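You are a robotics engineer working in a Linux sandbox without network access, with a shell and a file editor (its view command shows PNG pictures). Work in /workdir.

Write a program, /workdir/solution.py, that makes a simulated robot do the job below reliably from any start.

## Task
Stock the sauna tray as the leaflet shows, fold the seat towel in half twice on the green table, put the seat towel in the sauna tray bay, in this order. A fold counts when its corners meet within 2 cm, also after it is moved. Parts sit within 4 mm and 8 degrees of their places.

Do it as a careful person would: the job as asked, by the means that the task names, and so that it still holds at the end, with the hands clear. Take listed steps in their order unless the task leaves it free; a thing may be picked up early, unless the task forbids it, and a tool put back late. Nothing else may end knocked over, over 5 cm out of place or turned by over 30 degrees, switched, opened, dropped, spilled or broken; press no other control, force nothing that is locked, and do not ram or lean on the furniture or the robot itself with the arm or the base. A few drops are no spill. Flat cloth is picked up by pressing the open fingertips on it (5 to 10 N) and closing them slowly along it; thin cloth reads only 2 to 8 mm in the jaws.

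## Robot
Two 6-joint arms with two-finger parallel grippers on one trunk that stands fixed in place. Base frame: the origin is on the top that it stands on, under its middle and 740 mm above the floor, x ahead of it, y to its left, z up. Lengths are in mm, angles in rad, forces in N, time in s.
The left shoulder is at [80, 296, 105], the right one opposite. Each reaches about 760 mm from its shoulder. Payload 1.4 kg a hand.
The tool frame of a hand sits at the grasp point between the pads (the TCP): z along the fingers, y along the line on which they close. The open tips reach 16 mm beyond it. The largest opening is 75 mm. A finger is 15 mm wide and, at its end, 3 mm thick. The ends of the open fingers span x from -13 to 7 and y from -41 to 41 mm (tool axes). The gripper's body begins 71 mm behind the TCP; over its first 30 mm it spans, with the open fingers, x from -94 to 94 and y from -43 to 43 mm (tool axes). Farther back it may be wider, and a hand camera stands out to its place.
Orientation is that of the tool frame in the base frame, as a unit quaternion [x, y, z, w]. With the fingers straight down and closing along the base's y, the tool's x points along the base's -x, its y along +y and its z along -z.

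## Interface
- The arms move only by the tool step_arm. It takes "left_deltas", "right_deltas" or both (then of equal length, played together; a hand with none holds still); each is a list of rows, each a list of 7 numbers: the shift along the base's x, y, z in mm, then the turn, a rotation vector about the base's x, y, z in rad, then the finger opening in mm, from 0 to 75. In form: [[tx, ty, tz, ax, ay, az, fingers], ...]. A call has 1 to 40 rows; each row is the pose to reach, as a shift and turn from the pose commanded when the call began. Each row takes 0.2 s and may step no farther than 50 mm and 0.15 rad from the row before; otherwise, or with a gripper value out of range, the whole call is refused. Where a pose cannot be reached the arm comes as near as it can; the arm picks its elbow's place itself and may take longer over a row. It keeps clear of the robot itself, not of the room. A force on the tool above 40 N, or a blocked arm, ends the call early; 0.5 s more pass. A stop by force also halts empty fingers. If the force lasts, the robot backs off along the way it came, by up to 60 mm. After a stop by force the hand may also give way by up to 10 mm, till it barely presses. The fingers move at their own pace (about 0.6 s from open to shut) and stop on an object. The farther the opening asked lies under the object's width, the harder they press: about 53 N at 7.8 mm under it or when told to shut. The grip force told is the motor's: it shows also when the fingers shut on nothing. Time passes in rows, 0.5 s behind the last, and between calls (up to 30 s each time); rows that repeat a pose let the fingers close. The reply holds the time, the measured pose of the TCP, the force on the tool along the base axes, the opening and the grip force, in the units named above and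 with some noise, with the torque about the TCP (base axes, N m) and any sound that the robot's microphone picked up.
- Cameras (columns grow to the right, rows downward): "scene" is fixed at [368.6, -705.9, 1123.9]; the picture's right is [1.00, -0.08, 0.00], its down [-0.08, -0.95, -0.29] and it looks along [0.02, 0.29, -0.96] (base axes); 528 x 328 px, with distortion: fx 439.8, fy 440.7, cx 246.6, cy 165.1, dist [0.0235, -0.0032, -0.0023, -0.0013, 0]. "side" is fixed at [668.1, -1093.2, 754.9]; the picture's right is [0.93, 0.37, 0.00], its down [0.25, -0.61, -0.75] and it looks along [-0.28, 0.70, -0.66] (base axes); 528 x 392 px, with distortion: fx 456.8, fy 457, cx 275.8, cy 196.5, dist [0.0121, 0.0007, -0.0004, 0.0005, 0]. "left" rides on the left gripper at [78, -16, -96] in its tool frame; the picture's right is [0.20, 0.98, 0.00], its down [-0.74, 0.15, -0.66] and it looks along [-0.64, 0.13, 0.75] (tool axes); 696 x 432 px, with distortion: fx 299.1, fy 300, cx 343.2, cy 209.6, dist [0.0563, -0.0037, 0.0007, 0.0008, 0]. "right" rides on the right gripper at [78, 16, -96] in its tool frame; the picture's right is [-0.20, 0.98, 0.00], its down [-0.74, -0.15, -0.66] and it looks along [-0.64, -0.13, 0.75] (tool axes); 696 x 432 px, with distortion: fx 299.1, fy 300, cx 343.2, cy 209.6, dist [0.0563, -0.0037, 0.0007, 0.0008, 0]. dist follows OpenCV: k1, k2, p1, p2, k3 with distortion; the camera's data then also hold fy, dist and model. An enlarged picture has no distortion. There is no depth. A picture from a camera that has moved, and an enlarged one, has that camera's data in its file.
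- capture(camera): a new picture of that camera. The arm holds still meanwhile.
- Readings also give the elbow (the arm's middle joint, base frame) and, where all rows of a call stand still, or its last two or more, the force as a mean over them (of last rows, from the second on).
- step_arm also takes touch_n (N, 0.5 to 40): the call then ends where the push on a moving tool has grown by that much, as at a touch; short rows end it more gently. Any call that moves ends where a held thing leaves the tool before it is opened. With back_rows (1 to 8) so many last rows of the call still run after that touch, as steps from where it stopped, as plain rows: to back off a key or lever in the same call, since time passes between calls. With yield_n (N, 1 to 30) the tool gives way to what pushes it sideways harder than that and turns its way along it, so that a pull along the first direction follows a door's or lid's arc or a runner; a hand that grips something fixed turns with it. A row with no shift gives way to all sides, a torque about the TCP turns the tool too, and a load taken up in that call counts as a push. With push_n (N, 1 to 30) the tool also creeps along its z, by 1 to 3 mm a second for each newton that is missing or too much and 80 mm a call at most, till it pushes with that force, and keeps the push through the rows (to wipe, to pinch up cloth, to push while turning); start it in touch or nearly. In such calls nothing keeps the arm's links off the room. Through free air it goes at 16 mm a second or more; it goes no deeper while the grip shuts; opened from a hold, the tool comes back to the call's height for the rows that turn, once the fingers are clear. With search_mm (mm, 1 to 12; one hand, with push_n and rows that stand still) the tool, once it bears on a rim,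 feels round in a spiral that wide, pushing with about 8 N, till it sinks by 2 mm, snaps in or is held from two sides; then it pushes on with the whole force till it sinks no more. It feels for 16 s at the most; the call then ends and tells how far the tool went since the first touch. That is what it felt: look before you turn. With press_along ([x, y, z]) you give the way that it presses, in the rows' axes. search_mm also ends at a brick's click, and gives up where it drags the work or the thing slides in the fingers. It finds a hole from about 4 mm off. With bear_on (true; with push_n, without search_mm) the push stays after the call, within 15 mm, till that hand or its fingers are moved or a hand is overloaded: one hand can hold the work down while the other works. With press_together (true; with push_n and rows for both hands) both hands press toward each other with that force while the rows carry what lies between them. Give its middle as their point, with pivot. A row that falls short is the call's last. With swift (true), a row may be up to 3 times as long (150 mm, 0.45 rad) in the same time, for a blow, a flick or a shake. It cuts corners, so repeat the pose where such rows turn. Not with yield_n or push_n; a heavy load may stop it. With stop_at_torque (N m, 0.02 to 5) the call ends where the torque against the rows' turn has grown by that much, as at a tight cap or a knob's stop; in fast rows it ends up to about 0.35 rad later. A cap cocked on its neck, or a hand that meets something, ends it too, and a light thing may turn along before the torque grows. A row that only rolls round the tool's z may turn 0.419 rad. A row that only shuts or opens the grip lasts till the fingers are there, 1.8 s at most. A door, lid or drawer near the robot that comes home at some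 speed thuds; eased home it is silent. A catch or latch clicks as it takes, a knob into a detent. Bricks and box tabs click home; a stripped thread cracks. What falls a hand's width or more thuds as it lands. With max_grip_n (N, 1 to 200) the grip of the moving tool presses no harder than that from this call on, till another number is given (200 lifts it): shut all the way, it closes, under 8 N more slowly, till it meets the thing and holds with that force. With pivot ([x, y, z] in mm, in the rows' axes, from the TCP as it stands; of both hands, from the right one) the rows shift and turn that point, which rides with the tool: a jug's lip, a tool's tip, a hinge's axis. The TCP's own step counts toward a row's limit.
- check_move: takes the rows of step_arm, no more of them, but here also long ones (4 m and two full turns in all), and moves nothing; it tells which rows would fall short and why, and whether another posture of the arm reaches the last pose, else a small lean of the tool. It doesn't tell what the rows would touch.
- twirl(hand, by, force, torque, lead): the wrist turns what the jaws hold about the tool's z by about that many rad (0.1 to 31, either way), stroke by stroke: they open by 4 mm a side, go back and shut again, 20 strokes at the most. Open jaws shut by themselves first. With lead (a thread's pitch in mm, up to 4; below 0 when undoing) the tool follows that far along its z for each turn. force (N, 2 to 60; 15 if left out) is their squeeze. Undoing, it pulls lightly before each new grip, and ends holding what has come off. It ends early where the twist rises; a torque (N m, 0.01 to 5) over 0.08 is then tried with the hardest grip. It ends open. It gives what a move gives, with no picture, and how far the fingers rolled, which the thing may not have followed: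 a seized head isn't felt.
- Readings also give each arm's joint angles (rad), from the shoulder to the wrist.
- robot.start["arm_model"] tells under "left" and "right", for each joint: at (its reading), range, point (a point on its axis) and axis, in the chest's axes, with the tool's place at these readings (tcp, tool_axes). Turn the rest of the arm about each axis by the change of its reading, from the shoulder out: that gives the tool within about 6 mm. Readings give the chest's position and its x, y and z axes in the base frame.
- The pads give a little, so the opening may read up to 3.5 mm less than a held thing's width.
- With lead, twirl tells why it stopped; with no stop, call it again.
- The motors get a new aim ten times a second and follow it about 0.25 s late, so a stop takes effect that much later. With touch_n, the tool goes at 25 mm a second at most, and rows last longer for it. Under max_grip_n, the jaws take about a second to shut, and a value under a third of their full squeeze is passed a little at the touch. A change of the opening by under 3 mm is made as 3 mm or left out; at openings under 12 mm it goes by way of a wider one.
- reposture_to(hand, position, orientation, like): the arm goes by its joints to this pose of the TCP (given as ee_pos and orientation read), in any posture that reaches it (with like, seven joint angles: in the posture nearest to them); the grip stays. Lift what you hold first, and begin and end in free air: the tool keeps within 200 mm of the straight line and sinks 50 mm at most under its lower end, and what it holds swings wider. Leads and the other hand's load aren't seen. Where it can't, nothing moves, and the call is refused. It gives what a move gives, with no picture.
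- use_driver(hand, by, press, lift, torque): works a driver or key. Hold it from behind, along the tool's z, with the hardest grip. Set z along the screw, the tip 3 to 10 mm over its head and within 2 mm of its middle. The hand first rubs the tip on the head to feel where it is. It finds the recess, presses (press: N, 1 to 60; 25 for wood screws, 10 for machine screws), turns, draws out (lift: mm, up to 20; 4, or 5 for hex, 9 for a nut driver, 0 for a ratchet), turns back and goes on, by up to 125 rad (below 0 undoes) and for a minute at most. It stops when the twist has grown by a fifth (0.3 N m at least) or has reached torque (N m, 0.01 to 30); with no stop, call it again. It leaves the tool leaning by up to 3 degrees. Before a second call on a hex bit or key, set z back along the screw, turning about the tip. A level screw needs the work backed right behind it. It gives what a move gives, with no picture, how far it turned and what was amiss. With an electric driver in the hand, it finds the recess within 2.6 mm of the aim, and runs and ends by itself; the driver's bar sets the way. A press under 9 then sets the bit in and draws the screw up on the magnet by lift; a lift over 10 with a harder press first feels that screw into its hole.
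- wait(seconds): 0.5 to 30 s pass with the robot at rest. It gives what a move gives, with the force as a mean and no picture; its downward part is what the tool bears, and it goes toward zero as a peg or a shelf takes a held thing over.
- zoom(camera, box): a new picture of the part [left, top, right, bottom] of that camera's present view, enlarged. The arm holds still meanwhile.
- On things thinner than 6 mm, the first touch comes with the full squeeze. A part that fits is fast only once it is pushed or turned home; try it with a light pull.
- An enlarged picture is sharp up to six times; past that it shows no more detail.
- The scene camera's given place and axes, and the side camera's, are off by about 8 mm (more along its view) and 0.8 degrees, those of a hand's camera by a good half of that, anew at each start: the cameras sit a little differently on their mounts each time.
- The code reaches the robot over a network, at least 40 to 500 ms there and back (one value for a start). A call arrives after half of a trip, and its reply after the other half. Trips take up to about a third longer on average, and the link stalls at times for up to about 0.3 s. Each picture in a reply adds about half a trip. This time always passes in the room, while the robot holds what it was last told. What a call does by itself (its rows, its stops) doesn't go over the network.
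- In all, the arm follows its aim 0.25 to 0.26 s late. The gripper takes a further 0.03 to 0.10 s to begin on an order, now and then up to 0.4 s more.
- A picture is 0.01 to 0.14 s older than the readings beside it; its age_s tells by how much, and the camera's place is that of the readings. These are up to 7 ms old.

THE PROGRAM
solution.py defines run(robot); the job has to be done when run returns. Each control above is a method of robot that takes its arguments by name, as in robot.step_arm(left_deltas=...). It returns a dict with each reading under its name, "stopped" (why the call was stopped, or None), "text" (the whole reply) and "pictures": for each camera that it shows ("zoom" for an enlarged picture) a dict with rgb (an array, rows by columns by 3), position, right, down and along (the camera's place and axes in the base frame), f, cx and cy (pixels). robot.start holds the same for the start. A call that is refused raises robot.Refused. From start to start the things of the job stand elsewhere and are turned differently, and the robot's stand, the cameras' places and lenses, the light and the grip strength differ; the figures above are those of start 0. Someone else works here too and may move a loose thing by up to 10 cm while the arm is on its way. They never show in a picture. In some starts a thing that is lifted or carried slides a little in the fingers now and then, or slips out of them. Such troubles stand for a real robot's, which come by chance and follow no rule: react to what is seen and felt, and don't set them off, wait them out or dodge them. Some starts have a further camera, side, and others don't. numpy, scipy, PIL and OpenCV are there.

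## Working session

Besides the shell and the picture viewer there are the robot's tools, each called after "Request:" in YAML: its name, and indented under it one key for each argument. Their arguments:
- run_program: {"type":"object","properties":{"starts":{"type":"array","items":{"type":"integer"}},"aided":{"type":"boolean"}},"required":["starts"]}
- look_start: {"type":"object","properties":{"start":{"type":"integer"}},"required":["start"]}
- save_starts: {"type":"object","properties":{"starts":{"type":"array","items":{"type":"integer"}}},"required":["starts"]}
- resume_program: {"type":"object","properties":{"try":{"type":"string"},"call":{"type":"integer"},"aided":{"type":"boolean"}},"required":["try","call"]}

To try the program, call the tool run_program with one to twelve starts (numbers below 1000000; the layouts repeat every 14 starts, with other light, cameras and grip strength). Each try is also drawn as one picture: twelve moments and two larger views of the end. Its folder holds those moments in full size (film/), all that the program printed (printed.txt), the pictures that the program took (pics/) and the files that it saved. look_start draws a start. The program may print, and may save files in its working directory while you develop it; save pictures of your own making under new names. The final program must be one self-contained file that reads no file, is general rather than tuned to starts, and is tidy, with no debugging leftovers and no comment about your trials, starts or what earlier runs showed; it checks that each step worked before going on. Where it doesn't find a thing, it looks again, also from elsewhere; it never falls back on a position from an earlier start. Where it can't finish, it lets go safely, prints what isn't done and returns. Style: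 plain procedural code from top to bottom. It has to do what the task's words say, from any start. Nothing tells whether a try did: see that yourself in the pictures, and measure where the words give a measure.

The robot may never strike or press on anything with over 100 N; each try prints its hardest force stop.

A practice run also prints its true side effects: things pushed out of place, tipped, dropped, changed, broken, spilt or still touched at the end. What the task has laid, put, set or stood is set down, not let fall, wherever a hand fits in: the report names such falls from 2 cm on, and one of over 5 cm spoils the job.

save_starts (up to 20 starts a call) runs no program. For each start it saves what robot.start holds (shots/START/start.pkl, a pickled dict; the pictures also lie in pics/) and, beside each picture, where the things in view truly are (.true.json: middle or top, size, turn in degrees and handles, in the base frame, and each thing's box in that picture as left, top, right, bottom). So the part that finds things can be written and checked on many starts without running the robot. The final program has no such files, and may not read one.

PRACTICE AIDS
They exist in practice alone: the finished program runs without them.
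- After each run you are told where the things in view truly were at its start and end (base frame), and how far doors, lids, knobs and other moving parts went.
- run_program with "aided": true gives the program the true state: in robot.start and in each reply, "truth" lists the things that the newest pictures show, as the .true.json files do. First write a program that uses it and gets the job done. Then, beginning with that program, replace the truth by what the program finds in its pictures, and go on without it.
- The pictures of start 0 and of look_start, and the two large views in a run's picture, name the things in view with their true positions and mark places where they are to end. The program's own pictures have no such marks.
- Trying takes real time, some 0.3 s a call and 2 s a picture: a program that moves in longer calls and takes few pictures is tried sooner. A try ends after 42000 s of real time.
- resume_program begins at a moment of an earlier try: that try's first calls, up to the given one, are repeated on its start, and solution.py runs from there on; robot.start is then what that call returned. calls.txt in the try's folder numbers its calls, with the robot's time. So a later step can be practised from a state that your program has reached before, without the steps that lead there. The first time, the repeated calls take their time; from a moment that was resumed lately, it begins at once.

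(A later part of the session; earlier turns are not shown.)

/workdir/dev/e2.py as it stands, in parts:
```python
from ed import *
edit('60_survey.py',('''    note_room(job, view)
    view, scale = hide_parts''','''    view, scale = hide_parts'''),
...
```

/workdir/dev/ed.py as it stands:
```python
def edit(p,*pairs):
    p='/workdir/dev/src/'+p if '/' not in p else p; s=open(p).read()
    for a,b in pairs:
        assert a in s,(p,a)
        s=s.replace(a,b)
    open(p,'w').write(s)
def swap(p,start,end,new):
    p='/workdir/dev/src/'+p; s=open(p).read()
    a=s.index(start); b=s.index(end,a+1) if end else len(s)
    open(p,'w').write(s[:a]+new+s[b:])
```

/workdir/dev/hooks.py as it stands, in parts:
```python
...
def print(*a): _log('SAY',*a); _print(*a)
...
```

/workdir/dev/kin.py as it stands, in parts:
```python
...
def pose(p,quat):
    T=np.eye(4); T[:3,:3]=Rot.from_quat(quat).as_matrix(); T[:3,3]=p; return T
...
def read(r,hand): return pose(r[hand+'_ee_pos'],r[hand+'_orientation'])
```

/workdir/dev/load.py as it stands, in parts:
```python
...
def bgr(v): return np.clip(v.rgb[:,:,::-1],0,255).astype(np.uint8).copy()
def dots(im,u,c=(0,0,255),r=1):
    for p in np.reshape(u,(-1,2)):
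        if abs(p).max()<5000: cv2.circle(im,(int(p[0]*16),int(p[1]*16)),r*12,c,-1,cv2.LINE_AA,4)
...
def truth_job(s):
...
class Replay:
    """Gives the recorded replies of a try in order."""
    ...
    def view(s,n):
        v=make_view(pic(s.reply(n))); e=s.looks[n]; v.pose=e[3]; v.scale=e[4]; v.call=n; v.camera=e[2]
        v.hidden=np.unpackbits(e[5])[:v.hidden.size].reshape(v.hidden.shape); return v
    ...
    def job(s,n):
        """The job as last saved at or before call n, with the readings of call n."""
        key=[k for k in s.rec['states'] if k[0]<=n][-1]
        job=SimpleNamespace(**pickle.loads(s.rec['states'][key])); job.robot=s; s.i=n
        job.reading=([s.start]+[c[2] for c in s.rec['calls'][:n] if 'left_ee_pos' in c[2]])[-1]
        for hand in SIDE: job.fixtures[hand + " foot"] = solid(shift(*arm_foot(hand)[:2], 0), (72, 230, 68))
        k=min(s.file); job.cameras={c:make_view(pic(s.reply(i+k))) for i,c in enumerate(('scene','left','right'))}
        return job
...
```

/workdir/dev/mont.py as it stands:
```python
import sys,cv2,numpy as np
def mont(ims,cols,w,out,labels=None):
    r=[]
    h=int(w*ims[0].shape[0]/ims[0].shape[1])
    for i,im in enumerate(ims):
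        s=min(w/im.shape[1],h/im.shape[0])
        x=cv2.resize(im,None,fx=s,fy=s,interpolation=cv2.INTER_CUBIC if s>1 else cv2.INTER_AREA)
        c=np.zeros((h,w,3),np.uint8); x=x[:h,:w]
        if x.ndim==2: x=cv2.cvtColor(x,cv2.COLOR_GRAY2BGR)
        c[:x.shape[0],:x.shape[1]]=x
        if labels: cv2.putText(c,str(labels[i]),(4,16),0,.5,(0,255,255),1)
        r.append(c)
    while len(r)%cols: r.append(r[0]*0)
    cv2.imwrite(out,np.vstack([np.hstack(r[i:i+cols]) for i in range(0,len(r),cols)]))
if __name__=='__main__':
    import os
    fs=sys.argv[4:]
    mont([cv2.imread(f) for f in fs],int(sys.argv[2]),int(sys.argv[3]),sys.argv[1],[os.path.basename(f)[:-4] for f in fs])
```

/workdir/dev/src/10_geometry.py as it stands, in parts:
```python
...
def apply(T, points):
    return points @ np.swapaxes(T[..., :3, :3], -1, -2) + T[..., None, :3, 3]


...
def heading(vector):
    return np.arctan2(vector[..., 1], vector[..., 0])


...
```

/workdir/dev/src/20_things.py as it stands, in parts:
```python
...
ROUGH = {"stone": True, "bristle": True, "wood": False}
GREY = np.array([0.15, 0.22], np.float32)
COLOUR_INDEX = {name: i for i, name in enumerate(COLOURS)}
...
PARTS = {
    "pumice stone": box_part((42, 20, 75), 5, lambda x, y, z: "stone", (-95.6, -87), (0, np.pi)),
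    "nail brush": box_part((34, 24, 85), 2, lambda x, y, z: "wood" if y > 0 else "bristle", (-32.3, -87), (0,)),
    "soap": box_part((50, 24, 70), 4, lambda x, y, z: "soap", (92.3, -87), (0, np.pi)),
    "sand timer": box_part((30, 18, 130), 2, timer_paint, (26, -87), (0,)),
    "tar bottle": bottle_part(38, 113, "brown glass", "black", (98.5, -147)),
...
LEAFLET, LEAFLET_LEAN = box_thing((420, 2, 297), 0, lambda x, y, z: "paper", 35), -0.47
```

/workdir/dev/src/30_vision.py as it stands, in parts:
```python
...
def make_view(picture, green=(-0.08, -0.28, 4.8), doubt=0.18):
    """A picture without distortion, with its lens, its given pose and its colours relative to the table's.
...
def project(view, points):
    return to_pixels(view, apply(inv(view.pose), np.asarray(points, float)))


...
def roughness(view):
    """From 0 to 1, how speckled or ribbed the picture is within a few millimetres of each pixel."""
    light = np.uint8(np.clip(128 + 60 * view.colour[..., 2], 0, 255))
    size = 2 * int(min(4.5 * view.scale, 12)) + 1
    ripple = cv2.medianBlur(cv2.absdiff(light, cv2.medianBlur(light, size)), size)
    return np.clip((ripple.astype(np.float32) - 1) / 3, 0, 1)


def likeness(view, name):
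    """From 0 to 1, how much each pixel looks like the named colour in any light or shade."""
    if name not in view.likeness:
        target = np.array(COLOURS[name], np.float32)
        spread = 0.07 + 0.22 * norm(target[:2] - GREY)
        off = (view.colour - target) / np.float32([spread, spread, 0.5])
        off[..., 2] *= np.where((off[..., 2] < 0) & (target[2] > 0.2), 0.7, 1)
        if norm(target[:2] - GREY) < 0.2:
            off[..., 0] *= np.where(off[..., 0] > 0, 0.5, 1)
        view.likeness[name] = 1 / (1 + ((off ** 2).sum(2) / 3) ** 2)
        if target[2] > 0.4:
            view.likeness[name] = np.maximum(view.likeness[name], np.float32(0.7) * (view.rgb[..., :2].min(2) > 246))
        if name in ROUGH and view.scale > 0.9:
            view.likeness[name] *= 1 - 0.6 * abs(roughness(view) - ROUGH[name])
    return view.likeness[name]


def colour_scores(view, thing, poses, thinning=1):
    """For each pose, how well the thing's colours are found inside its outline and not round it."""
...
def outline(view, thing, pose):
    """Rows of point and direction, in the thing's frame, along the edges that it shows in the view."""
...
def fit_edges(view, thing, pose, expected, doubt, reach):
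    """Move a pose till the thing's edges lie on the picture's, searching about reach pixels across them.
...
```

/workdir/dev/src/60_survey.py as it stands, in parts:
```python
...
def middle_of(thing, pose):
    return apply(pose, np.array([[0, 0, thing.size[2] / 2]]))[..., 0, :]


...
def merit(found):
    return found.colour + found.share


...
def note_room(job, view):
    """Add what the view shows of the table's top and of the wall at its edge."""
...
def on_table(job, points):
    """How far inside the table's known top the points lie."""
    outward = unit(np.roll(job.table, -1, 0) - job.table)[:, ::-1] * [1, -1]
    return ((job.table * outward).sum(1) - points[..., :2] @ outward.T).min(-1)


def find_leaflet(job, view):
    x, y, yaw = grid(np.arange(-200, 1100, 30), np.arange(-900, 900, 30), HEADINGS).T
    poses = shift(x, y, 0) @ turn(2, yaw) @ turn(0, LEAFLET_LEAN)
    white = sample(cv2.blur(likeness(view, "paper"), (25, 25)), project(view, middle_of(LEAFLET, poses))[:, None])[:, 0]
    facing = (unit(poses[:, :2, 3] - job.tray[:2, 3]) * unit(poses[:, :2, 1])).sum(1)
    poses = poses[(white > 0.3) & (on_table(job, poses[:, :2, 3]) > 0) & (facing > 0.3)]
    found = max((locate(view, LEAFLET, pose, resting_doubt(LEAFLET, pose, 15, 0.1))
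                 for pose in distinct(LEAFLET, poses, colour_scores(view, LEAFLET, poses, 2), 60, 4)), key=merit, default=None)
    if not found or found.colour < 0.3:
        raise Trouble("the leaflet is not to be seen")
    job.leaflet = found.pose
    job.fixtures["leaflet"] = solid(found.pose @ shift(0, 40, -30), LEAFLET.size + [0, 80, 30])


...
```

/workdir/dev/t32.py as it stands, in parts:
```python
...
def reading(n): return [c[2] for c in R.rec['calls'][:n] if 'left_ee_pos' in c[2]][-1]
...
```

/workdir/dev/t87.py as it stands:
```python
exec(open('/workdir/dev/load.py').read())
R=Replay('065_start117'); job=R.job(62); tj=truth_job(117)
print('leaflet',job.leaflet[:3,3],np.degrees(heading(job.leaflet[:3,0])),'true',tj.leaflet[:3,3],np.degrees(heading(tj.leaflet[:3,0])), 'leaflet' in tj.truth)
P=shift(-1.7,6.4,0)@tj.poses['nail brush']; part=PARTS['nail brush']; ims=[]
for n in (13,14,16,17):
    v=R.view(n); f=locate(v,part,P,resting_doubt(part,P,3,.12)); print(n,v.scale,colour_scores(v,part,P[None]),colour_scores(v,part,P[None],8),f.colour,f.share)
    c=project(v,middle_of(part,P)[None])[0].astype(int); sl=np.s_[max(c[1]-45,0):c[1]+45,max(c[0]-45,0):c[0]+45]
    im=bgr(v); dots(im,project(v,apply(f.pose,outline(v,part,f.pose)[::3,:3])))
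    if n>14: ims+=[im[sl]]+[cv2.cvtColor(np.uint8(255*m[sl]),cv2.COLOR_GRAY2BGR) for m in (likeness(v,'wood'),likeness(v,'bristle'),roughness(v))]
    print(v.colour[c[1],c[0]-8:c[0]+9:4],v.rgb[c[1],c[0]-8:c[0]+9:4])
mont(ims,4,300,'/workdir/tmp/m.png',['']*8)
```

View /workdir/tmp/m.png

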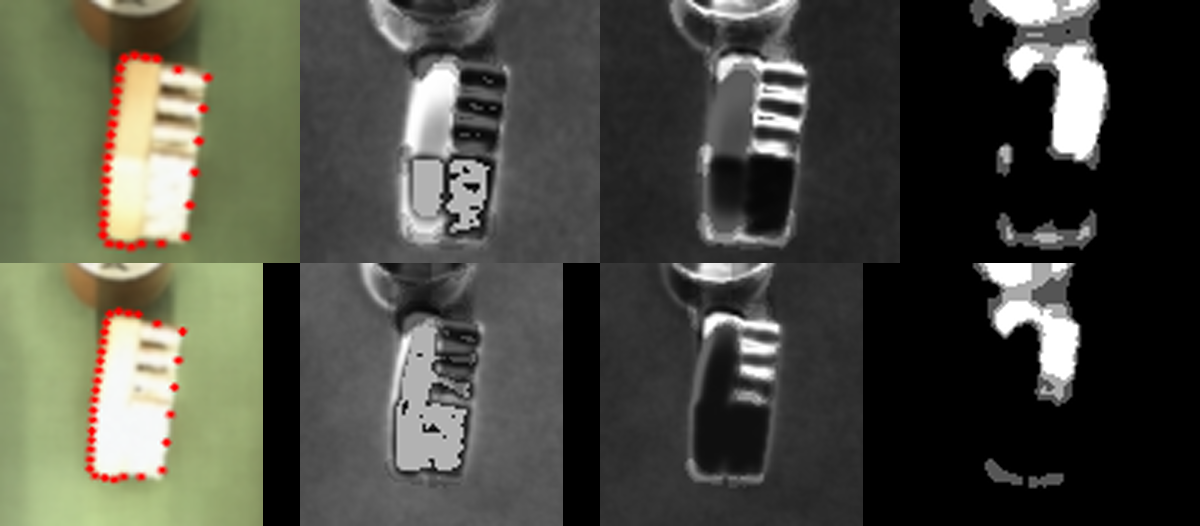

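```bash
cd /workdir/dev; cat src/40_arms.py | sed -n 1,155p | grep -n -A32 "^def look"; ls -d ../runs/06[3-5]*; cat hooks.py | head -90
```

```text
134:def look(job, camera, points=None):
135-    """A view from a camera, enlarged on the points if there are any, with its true pose and the robot masked out."""
136-    whole = job.cameras[camera]
137-    if points is None:
138-        view = make_view(job.robot.capture(camera=camera)["pictures"][camera], whole.green, 0.13)
139-    else:
140-        whole.pose = job.scene_pose if camera == "scene" else tool_now(job, camera) @ mount(job, camera)
141-        pixels = np.clip(project(whole, points), 0, whole.size)
142-        half = whole.size / 2 * np.clip((np.ptp(pixels, axis=0) / whole.size).max(), 1 / 6, 1)
143-        middle = np.clip((pixels.min(0) + pixels.max(0)) / 2, half, whole.size - half)
144-        box = np.clip(np.r_[middle - half, middle + half], 0, np.tile(whole.size, 2)).tolist()
145-        view = make_view(job.robot.zoom(camera=camera, box=box)["pictures"]["zoom"], whole.green, 0.13)
146-    view.pose = job.scene_pose if camera == "scene" else tool_now(job, camera) @ mount(job, camera)
147-    if points is not None:
148-        view.scale = view.lens[0, 0] / norm(np.mean(points, 0) - view.pose[:3, 3])
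149-    directions = unit(grid(*[(-1, 0, 1)] * 3))
150-    for hand in SIDE:
151-        pieces = body_now(job, hand)
152-        for balls in pieces[:5] if hand == camera else pieces:
153-            margin = 1.5 if hand == camera else 10
154-            hide(view, (balls[:, None, :3] + (balls[:, None, 3:] + margin) * directions).reshape(-1, 3))
155-    return view
../runs/063_start112
../runs/063_start113
../runs/063_start116
../runs/063_start119
../runs/063_start120
../runs/063_start122
../runs/063_start123
../runs/063_start124
../runs/064_start0
../runs/064_start2
../runs/064_start3
../runs/065_start112
../runs/065_start113
../runs/065_start114
../runs/065_start115
../runs/065_start116
../runs/065_start117
../runs/065_start118
../runs/065_start119
../runs/065_start120
../runs/065_start121
../runs/065_start122
../runs/065_start123


# ================= dev hooks
import pickle as _pk, time as _tm, traceback as _tb, functools as _ft
_NAMES={'pumice stone':'pumice stone','nail brush':'nail brush','soap':'tar soap bar','sand timer':'sauna sand timer','tar bottle':'tar shampoo bottle','birch bottle':'birch scent bottle','honey bottle':'sauna honey bottle','lotion bottle':'lotion bottle'}
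_D=SimpleNamespace(calls=[],events=[],truth={},fresh={},job=None,t=0,lines=[],states={})
def _f(x,n=1): return ' '.join(('%%.%df'%n)%v for v in np.ravel(x))
def _log(*a):
    s='%d t%.0f '%(len(_D.calls),_D.t)+' '.join(map(str,a)); _D.lines.append(s)
class _Robot:
    def __init__(s,robot): s.robot=robot; s.start=robot.start; s.Refused=robot.Refused
    def __getattr__(s,name):
        def call(**kw):
            r=getattr(s.robot,name)(**kw)
            keep={k:v for k,v in r.items() if k!='pictures'}
            keep['pictures']={c:{k:v for k,v in p.items() if k!='rgb'} for c,p in (r.get('pictures') or {}).items()}
            _D.calls.append((name,kw,keep)); _D.t=r.get('t',_D.t)
            if r.get('truth') is not None and r.get('pictures'):
                _D.fresh={t['name']:t for t in r['truth']}; _D.truth.update(_D.fresh)
            if name=='step_arm':
                opts={k:v for k,v in kw.items() if 'deltas' not in k and k!='press_along'}
                for h in SIDE:
                    if h+'_deltas' in kw:
                        _log('  step',h[0],len(kw[h+'_deltas']),'d',_f(kw[h+'_deltas'][-1][:3]),'at',_f(r[h+'_ee_pos'],0),'F',_f(r[h+'_force'],0),'gap',r[h+'_finger_gap'],r[h+'_grasp_force'],opts or '',(r['stopped'] or '')[:90])
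            return r
        return call
def _name(thing): return 'tray' if thing is TRAY else 'leaflet' if thing is LEAFLET else [n for n,p in PARTS.items() if p is thing][0]
def _wrap(name,after=None,before=None):
    f=globals()[name]
    def g(*a,**k):
        if before: before(*a,**k)
        r=f(*a,**k)
        if after: after(r,*a,**k)
        return r
    globals()[name]=g
def _after_look(v,job,camera,points=None): v.call=len(_D.calls); v.camera=camera; _D.events.append(('look',v.call,camera,v.pose.copy(),v.scale,np.packbits(v.hidden)))
def _after_locate(r,view,thing,expected,doubt):
    n=_name(thing); t=_D.fresh.get(_NAMES.get(n,'sauna tray' if n=='tray' else '')); err=''
    if t: err='err '+_f(middle_of(thing,r.pose)-t['centre'])
    d=to_vector(inv(expected)@r.pose)
    _D.events.append(('locate',view.call,n,expected,doubt,r,np.packbits(view.hidden),view.floor))
    _log('  locate',view.call,view.camera,n,'col %.2f share %.2f'%(r.colour,r.share),'moved',_f(d[:3]),'|',_f(np.degrees(d[3:])),err)
_wrap('look',_after_look); _wrap('locate',_after_locate)
_wrap('fit_edges',lambda r,view,thing,*a: setattr(_D,'share',r[2]))
def _after_fit(r,job,s,hand='right'): _log(' fit','share %.2f'%_D.share,hand,r[1],len(s),_f(np.degrees(job.arms[hand].errors[:6])),'|',_f(job.arms[hand].errors[6:12]),'tray',_f(r[0][:2,3]))
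_wrap('fit_arm',_after_fit)
def _after_plan(p,job,name):
    G=p.grasp; _log('PLAN',p.name,'pocket' if p.pocket else 'relay','%.0f t%d h%d w%d'%(p.score,np.degrees(np.arctan2(-G[2,0],-G[2,2])),G[2,3],p.width))
_wrap('plan_step',_after_plan)
def _after_tray(r,job):
    _D.events.append(('tray',len(_D.calls),r)); name=job.load and job.load.name
    if name: _log(' tray',_f((r-job.tray)[:3,3]),'foot',_f((inv(r@shift(*PARTS[name].pocket,30))@load_pose(job))[:3,3]),'tilt',_f(np.degrees(to_vector(inv(r)@load_pose(job))[3:])))
_wrap('see_tray',_after_tray)
def _before_held(job,*a,**k): _D.held=job.load.held.copy()
def _after_held(view,job,*a,**k):
    view=SimpleNamespace(call=len(_D.calls))
    name=job.load.name; pose=load_pose(job); t=_D.fresh.get(_NAMES[name]); d=to_vector(job.load.held@inv(_D.held))
    _D.events.append(('locate',view.call,name,tool_now(job,'right')@_D.held,None,SimpleNamespace(pose=pose)))
    _log('  held',view.call,name,'moved',_f(d[:3]),'|',_f(np.degrees(d[3:])),'err',_f(middle_of(PARTS[name],pose)-t['centre']) if t else '')
_wrap('see_load',_after_held,_before_held)
_D.tip=None
def _before_tip(job,seat,side): _D.tip=job.tray@seat; _D.trace=[]; _D.held0=job.load.held.copy()
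def _after_tip(r,job,seat,side):
    _log('TIP',job.load.name,_f(side[:2]),'depth %.1f'%r,'dz %.1f'%((load_pose(job)-tool_now(job,'right')@_D.held0)[2,3]),'|'.join(_D.trace[-4:])); _D.tip=None
_wrap('tip_in',_after_tip,_before_tip)
def _after_play(r,job,*a,**k):
    if _D.tip is not None and job.load: _D.trace.append(_f((inv(_D.tip)@load_pose(job))[:3,3]*[1,1,-1]+[0,0,25],0)+' F%.0f'%job.reading['right_force'][2]+('*' if r else ''))
_wrap('play',_after_play)
_wrap('seat_merits',lambda r,job,view,name:_log('seated',name,_f(r,2)))
_print=print
def print(*a): _log('SAY',*a); _print(*a)
def _snap(label):
    def f(job,*a,**k):
        _log(label.upper(),*[x for x in a if isinstance(x,str)])
        _D.states[len(_D.calls),label]=_pk.dumps({k:v for k,v in vars(job).items() if k not in('robot','cameras','reading')})
    return f
for _n in ('survey','calibrate','stock','look_over','take','set_down','insert','let_go','find_parts','recover'): _wrap(_n,before=_snap(_n))
_wrap('match_arms',lambda r,job,s:_log('match',r,_f(np.degrees(job.arms['left'].errors[:6])),'|',_f(job.arms['left'].errors[6:12])))
def _towel():
    t=_D.fresh.get('seat towel')
    return 'TRUE '+' | '.join(_f(c,0) for c in t['own_corners'])+' open %s'%t.get('lies_open') if t and 'own_corners' in t else ''
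def _after_outline(edge,job,views,*a):
    hand=' '.join('%s%d'%(v.camera[0],v.call) for v in views)
    _D.events.append(('outline',len(_D.calls),edge)); _log(' outline',hand,len(edge),_towel())
_wrap('towel_outline',_after_outline)
def _after_corner(c,edge,*a):
    _D.events.append(('corner',len(_D.calls),c)); t=_D.fresh.get('seat towel'); err=''
    if t and 'own_corners' in t:
        d=c.point-np.array(t['own_corners']); i=norm(d,axis=1).argmin(); err='true#%d err %s'%(i,_f(d[i]))
    _log(' corner',_f(c.point[:2],0),'square' if c.square else 'BLUNT','%.0f'%np.degrees(np.arccos(c.edges[0]@c.edges[1])),'runs',c.runs,err)
```

```bash
cd /workdir/dev; cat > t88.py <<'E'
# leaflet finder on recorded surveys
exec(open('/workdir/dev/load.py').read())
L={}
for s in list(range(14))+list(range(112,132)):
    j=truth_job(s)
    if 'leaflet' in j.truth: L[s%14]=j.leaflet
print({k:(v[:2,3].round().tolist(),round(np.degrees(heading(v[:3,0])))) for k,v in sorted(L.items())})
ims=[];labs=[]
for f in sorted(glob.glob('/workdir/runs/06[45]*'))+['063_start124']:
    f=f.split('/')[-1]
    try: R=Replay(f)
    except Exception: continue
    s=int(f.split('start')[1]); e=[e for e in R.rec['events'] if e[0]=='locate' and e[2]=='leaflet'][0]; v=R.view(e[1]); job=R.job(e[1]); old=job.leaflet
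    find_leaflet(job,v); c=np.array([[-210,0,0],[210,0,0.]])
    err=lambda T:(apply(T,c)-apply(L[s%14],c))[:,:2].round().ravel() if s%14 in L else apply(T,c)[:,:2].round().ravel()
    print(f,s%14 in L,'old',err(old),'new',err(job.leaflet))
    im=bgr(v); dots(im,project(v,apply(job.leaflet,outline(v,LEAFLET,job.leaflet)[:,:3])),r=2); ims.append(im); labs.append(f)
mont(ims,4,400,'/workdir/tmp/m.png',labs)
E
python - <<'E'
from ed import *
edit('60_survey.py',("    poses = poses[(white > 0.3) & (on_table(job, poses[:, :2, 3]) > 0) & (facing > 0.3)]",
"    poses = poses[(white > 0.3) & (on_table(job, middle_of(LEAFLET, poses)) > 0) & (facing > 0.3)]"))
E
python t88.py
```

```text
{4: ([716.0, -344.0], -49), 6: ([711.0, -339.0], -44), 8: ([651.0, -346.0], -43), 9: ([669.0, -325.0], -36), 12: ([657.0, -300.0], -46)}Traceback (most recent call last):
  File "/workdir/dev/t88.py", line 13, in <module>
    s=int(f.split('start')[1]); e=[e for e in R.rec['events'] if e[0]=='locate' and e[2]=='leaflet'][0]; v=R.view(e[1]); job=R.job(e[1]); old=job.leaflet
                                  ~~~~~~~~~~~~~~~~~~~~~~~~~~~~~~~~~~~~~~~~~~~~~~~~~~~~~~~~~~~~~~~~~~^^^
IndexError: list index out of range
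```

View /workdir/tmp/m.png

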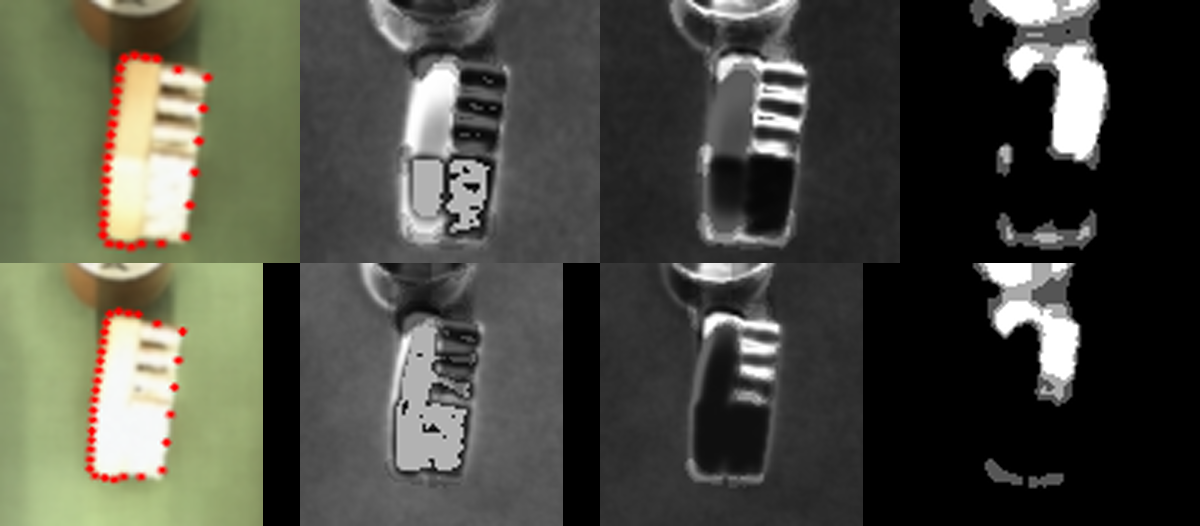

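```bash
cd /workdir/dev; cat > t88.py <<'E'
# leaflet finder on start pictures
exec(open('/workdir/dev/load.py').read())
ims=[];labs=[]
for s in list(range(14))+list(range(112,132)):
    job=truth_job(s); v=make_view(job.reading['pictures']['scene']); true=job.leaflet
    job.table, job.wall_foot = np.zeros((0, 2)), np.zeros((0, 2)); note_room(job,v); t0=time.time()
    find_leaflet(job,v); c=np.array([[-210,0,0],[210,0,0.]])
    f=fit_edges(v,LEAFLET,job.leaflet,job.leaflet,1e-8*np.eye(6),1)
    print(s,s%14,apply(job.leaflet,c)[:,:2].round().ravel(),(apply(job.leaflet,c)-apply(true,c))[:,:2].round().ravel() if 'leaflet' in job.truth else '','%.2f %.2f %.1fs'%(colour_scores(v,LEAFLET,job.leaflet[None])[0],f[2],time.time()-t0))
    im=bgr(v); dots(im,project(v,apply(job.leaflet,outline(v,LEAFLET,job.leaflet)[:,:3])),r=3); ims.append(im); labs.append(str(s))
mont(ims,6,280,'/workdir/tmp/m.png',labs)
E
python t88.py
```

```text
0 0 [ 570. -160.  858. -466.]  0.73 0.57 0.4s
1 1 [ 538. -203.  851. -483.]  0.81 0.63 0.3s
2 2 [ 541. -182.  835. -482.]  0.57 0.83 0.3s
3 3 [ 546. -147.  814. -470.]  0.79 0.53 0.3s
4 4 [ 588. -179.  861. -499.] [10.  7.  7.  4.] 0.79 0.62 0.4s
5 5 [ 486. -125.  764. -439.]  0.73 0.63 0.3s
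6 6 [ 590. -180.  890. -473.] [30. 14. 28. 12.] 0.72 0.62 0.3s
7 7 [ 503. -200.  797. -500.]  0.67 0.88 0.3s
8 8 [ 492. -193.  793. -486.] [ -5.  10. -12.   3.] 0.75 0.57 0.4s
9 9 [ 497. -215.  849. -445.] [ -2. -13.  10.   4.] 0.58 0.50 0.3s
10 10 [ 621. -192.  897. -508.]  0.68 0.71 0.3s
11 11 [ 497. -176.  778. -487.]  0.69 0.86 0.3s
12 12 [ 515. -136.  804. -441.] [ 5. 13.  2. 10.] 0.79 0.58 0.3s
13 13 [ 630. -203.  883. -538.]  0.78 0.54 0.3s
112 0 [ 554. -199.  829. -517.]  0.75 0.40 0.4s
113 1 [ 542. -218.  862. -490.]  0.65 0.53 0.3s
114 2 [ 521. -192.  815. -491.]  0.55 0.68 0.3s
115 3 [ 528. -140.  790. -469.]  0.64 0.85 0.3s
116 4 [ 580. -175.  854. -495.] [ 2. 10. -0.  8.] 0.53 0.81 0.3s
117 5 [ 478. -118.  759. -430.]  0.49 0.69 0.3s
118 6 [ 570. -182.  877. -469.] [10. 11. 15. 16.] 0.77 0.59 0.4s
119 7 [ 532. -180.  824. -482.]  0.74 0.55 0.3s
120 8 [ 493. -215.  801. -500.] [ -5. -12.  -3. -11.] 0.77 0.72 0.3s
121 9 [ 500. -194.  840. -441.] [0. 7. 1. 8.] 0.67 0.57 0.3s
122 10 [ 617. -209.  924. -496.]  0.79 0.37 0.3s
123 11 [ 497. -162.  781. -471.]  0.61 0.88 0.4s
124 12 [ 510. -152.  805. -451.] [-1. -3.  3.  0.] 0.73 0.57 0.4s
125 13 [ 612. -208.  871. -538.]  0.73 0.88 0.4s
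126 0 [ 567. -194.  851. -503.]  0.87 0.61 0.3s
127 1 [ 540. -196.  851. -478.]  0.85 0.49 0.4s
128 2 [ 552. -203.  846. -503.]  0.79 0.61 0.4s
129 3 [ 550. -159.  808. -491.]  0.76 0.65 0.4s
130 4 [ 610. -201.  899. -505.] [ 31. -15.  45.  -3.] 0.57 0.53 0.3s
131 5 [ 494. -125.  769. -442.]  0.61 0.75 0.3s
```

View /workdir/tmp/m.png

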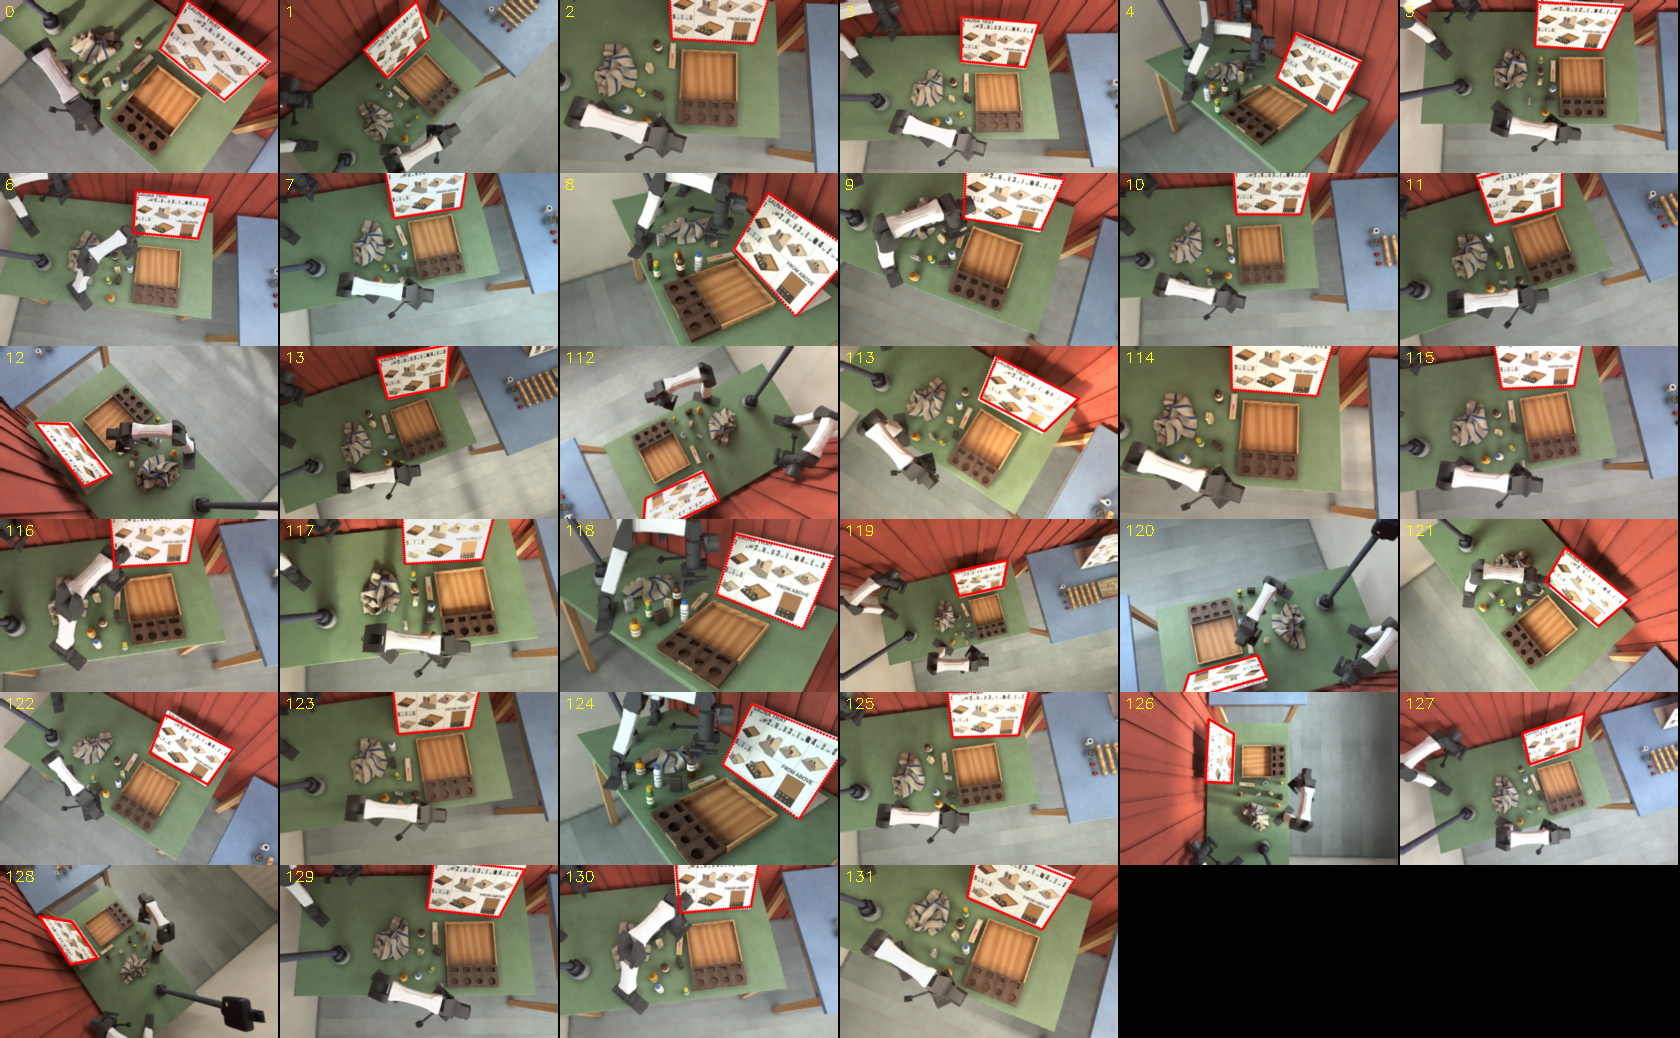

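```bash
cd /workdir/dev; cp src/30_vision.py ../tmp/30_old.py; python - <<'E'
from ed import *
edit('30_vision.py',("""        if target[2] > 0.4:
            view.likeness[name] = np.maximum(view.likeness[name], np.float32(0.7) * (view.rgb[..., :2].min(2) > 246))
        if name in ROUGH and view.scale > 0.9:
            view.likeness[name] *= 1 - 0.6 * abs(roughness(view) - ROUGH[name])
""","""        if name in ROUGH and view.scale > 0.9:
            view.likeness[name] *= 1 - 0.6 * abs(roughness(view) - ROUGH[name])
        if name in PALE:
            view.likeness[name] = np.maximum(view.likeness[name], np.float32(0.7) * (view.rgb[..., :2].min(2) > 243))
"""))
edit('20_things.py',('''GREY = np''','''PALE = ("white", "label", "wood", "bristle", "stone", "paper")
GREY = np'''))
E
cat > t89.py <<'E'
# merits of recorded survey sightings under the present likeness, true and false
exec(open('/workdir/dev/load.py').read())
res={}
for f in sorted(glob.glob('/workdir/runs/065*')):
    f=f.split('/')[-1]
    try: R=Replay(f)
    except Exception: continue
    s=int(f.split('start')[1]); tj=truth_job(s); end=[k[0] for k in R.rec['states'] if k[1]=='calibrate'][0]; vs={}
    for e in R.rec['events']:
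        if e[0]=='locate' and e[1]<end and e[2] in PARTS and e[2] in tj.poses:
            if e[1] not in vs: vs={e[1]:R.view(e[1])}
            v=vs[e[1]]; v.hidden=np.unpackbits(e[6])[:v.hidden.size].reshape(v.hidden.shape); p=PARTS[e[2]]
            ok=norm(middle_of(p,e[5].pose)-middle_of(p,tj.poses[e[2]]))<30
            res.setdefault((e[2],ok),{}).setdefault(s,[]).append((merit(e[5]),colour_scores(v,p,e[5].pose[None])[0]+e[5].share))
for k in sorted(res): print(k,' '.join('%d:%.2f>%.2f'%(s,*np.max(v,0)) for s,v in res[k].items()))
E
python t89.py; python t87.py | grep -E "^1[3-7]"
```

```text
('birch bottle', np.False_) 112:0.48>0.48 116:0.52>0.52 117:0.48>0.48 118:0.63>0.63 120:0.60>0.60 121:0.42>0.42 122:0.45>0.45 123:0.29>0.29
('birch bottle', np.True_) 112:0.94>0.94 116:1.17>1.17 117:1.27>1.27 118:0.98>0.98 121:1.34>1.34 122:1.34>1.34 123:1.27>1.27
('honey bottle', np.False_) 112:0.58>0.58 117:0.67>0.67 120:0.62>0.62 122:0.44>0.44
('honey bottle', np.True_) 112:1.18>1.18 116:1.37>1.37 117:1.07>1.07 118:1.21>1.21 120:1.17>1.17 121:1.28>1.28 122:1.37>1.37 123:1.32>1.32
('lotion bottle', np.False_) 112:0.35>0.35 116:0.44>0.44 117:0.59>0.60 120:0.96>0.96 121:0.51>0.51 122:0.62>0.62 123:0.61>0.61
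('lotion bottle', np.True_) 112:1.30>1.30 116:1.49>1.49 117:1.27>1.30 118:1.39>1.39 120:1.20>1.20 121:1.47>1.47 122:1.47>1.48 123:1.59>1.59
('nail brush', np.False_) 112:0.77>0.77 117:0.68>0.76 120:0.85>0.85 121:0.71>0.71 122:0.69>0.69
('nail brush', np.True_) 112:1.27>1.27 116:1.37>1.39 118:1.41>1.44 120:1.06>1.06 121:1.14>1.16 122:1.35>1.35 123:1.33>1.33
('pumice stone', np.False_) 117:1.03>0.74
('pumice stone', np.True_) 112:1.46>1.46 116:1.27>1.29 117:1.17>1.25 118:1.45>1.45 120:1.20>1.20 121:1.43>1.45 122:1.35>1.35 123:1.37>1.37
('sand timer', np.False_) 112:1.07>1.07 116:0.63>0.63 117:0.78>0.78 120:1.02>1.02 121:0.73>0.73 123:0.76>0.76
('sand timer', np.True_) 112:1.70>1.70 116:1.43>1.43 117:1.16>1.16 118:1.29>1.29 120:1.70>1.70 121:1.49>1.49 122:1.39>1.39 123:1.60>1.60
('soap', np.False_) 120:1.12>1.12
('soap', np.True_) 112:1.29>1.29 116:1.30>1.30 117:1.25>1.25 118:1.43>1.43 120:1.29>1.29 121:1.48>1.48 122:1.44>1.44 123:1.57>1.57
('tar bottle', np.False_) 112:0.23>0.23 116:0.45>0.45 117:0.65>0.65 118:0.59>0.59 120:0.56>0.56 121:0.58>0.58 122:0.51>0.51 123:0.24>0.24
('tar bottle', np.True_) 112:1.33>1.34 116:1.20>1.20 117:1.00>1.02 118:1.22>1.22 120:1.01>1.01 121:1.35>1.35 122:1.37>1.37 123:1.35>1.35
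13 0.9908039866775119 [0.48] [0.43] 0.5052718733702846 0.7406156975524077
14 1.0427944066279748 [0.46] [0.37] 0.46637084466165935 0.760429635387036
16 0.9941632752842317 [0.46] [0.48] 0.5409973702556423 0.7172721199745462
17 1.0474005132218331 [0.44] [0.38] 0.45649158213261787 0.7364340825814257
```

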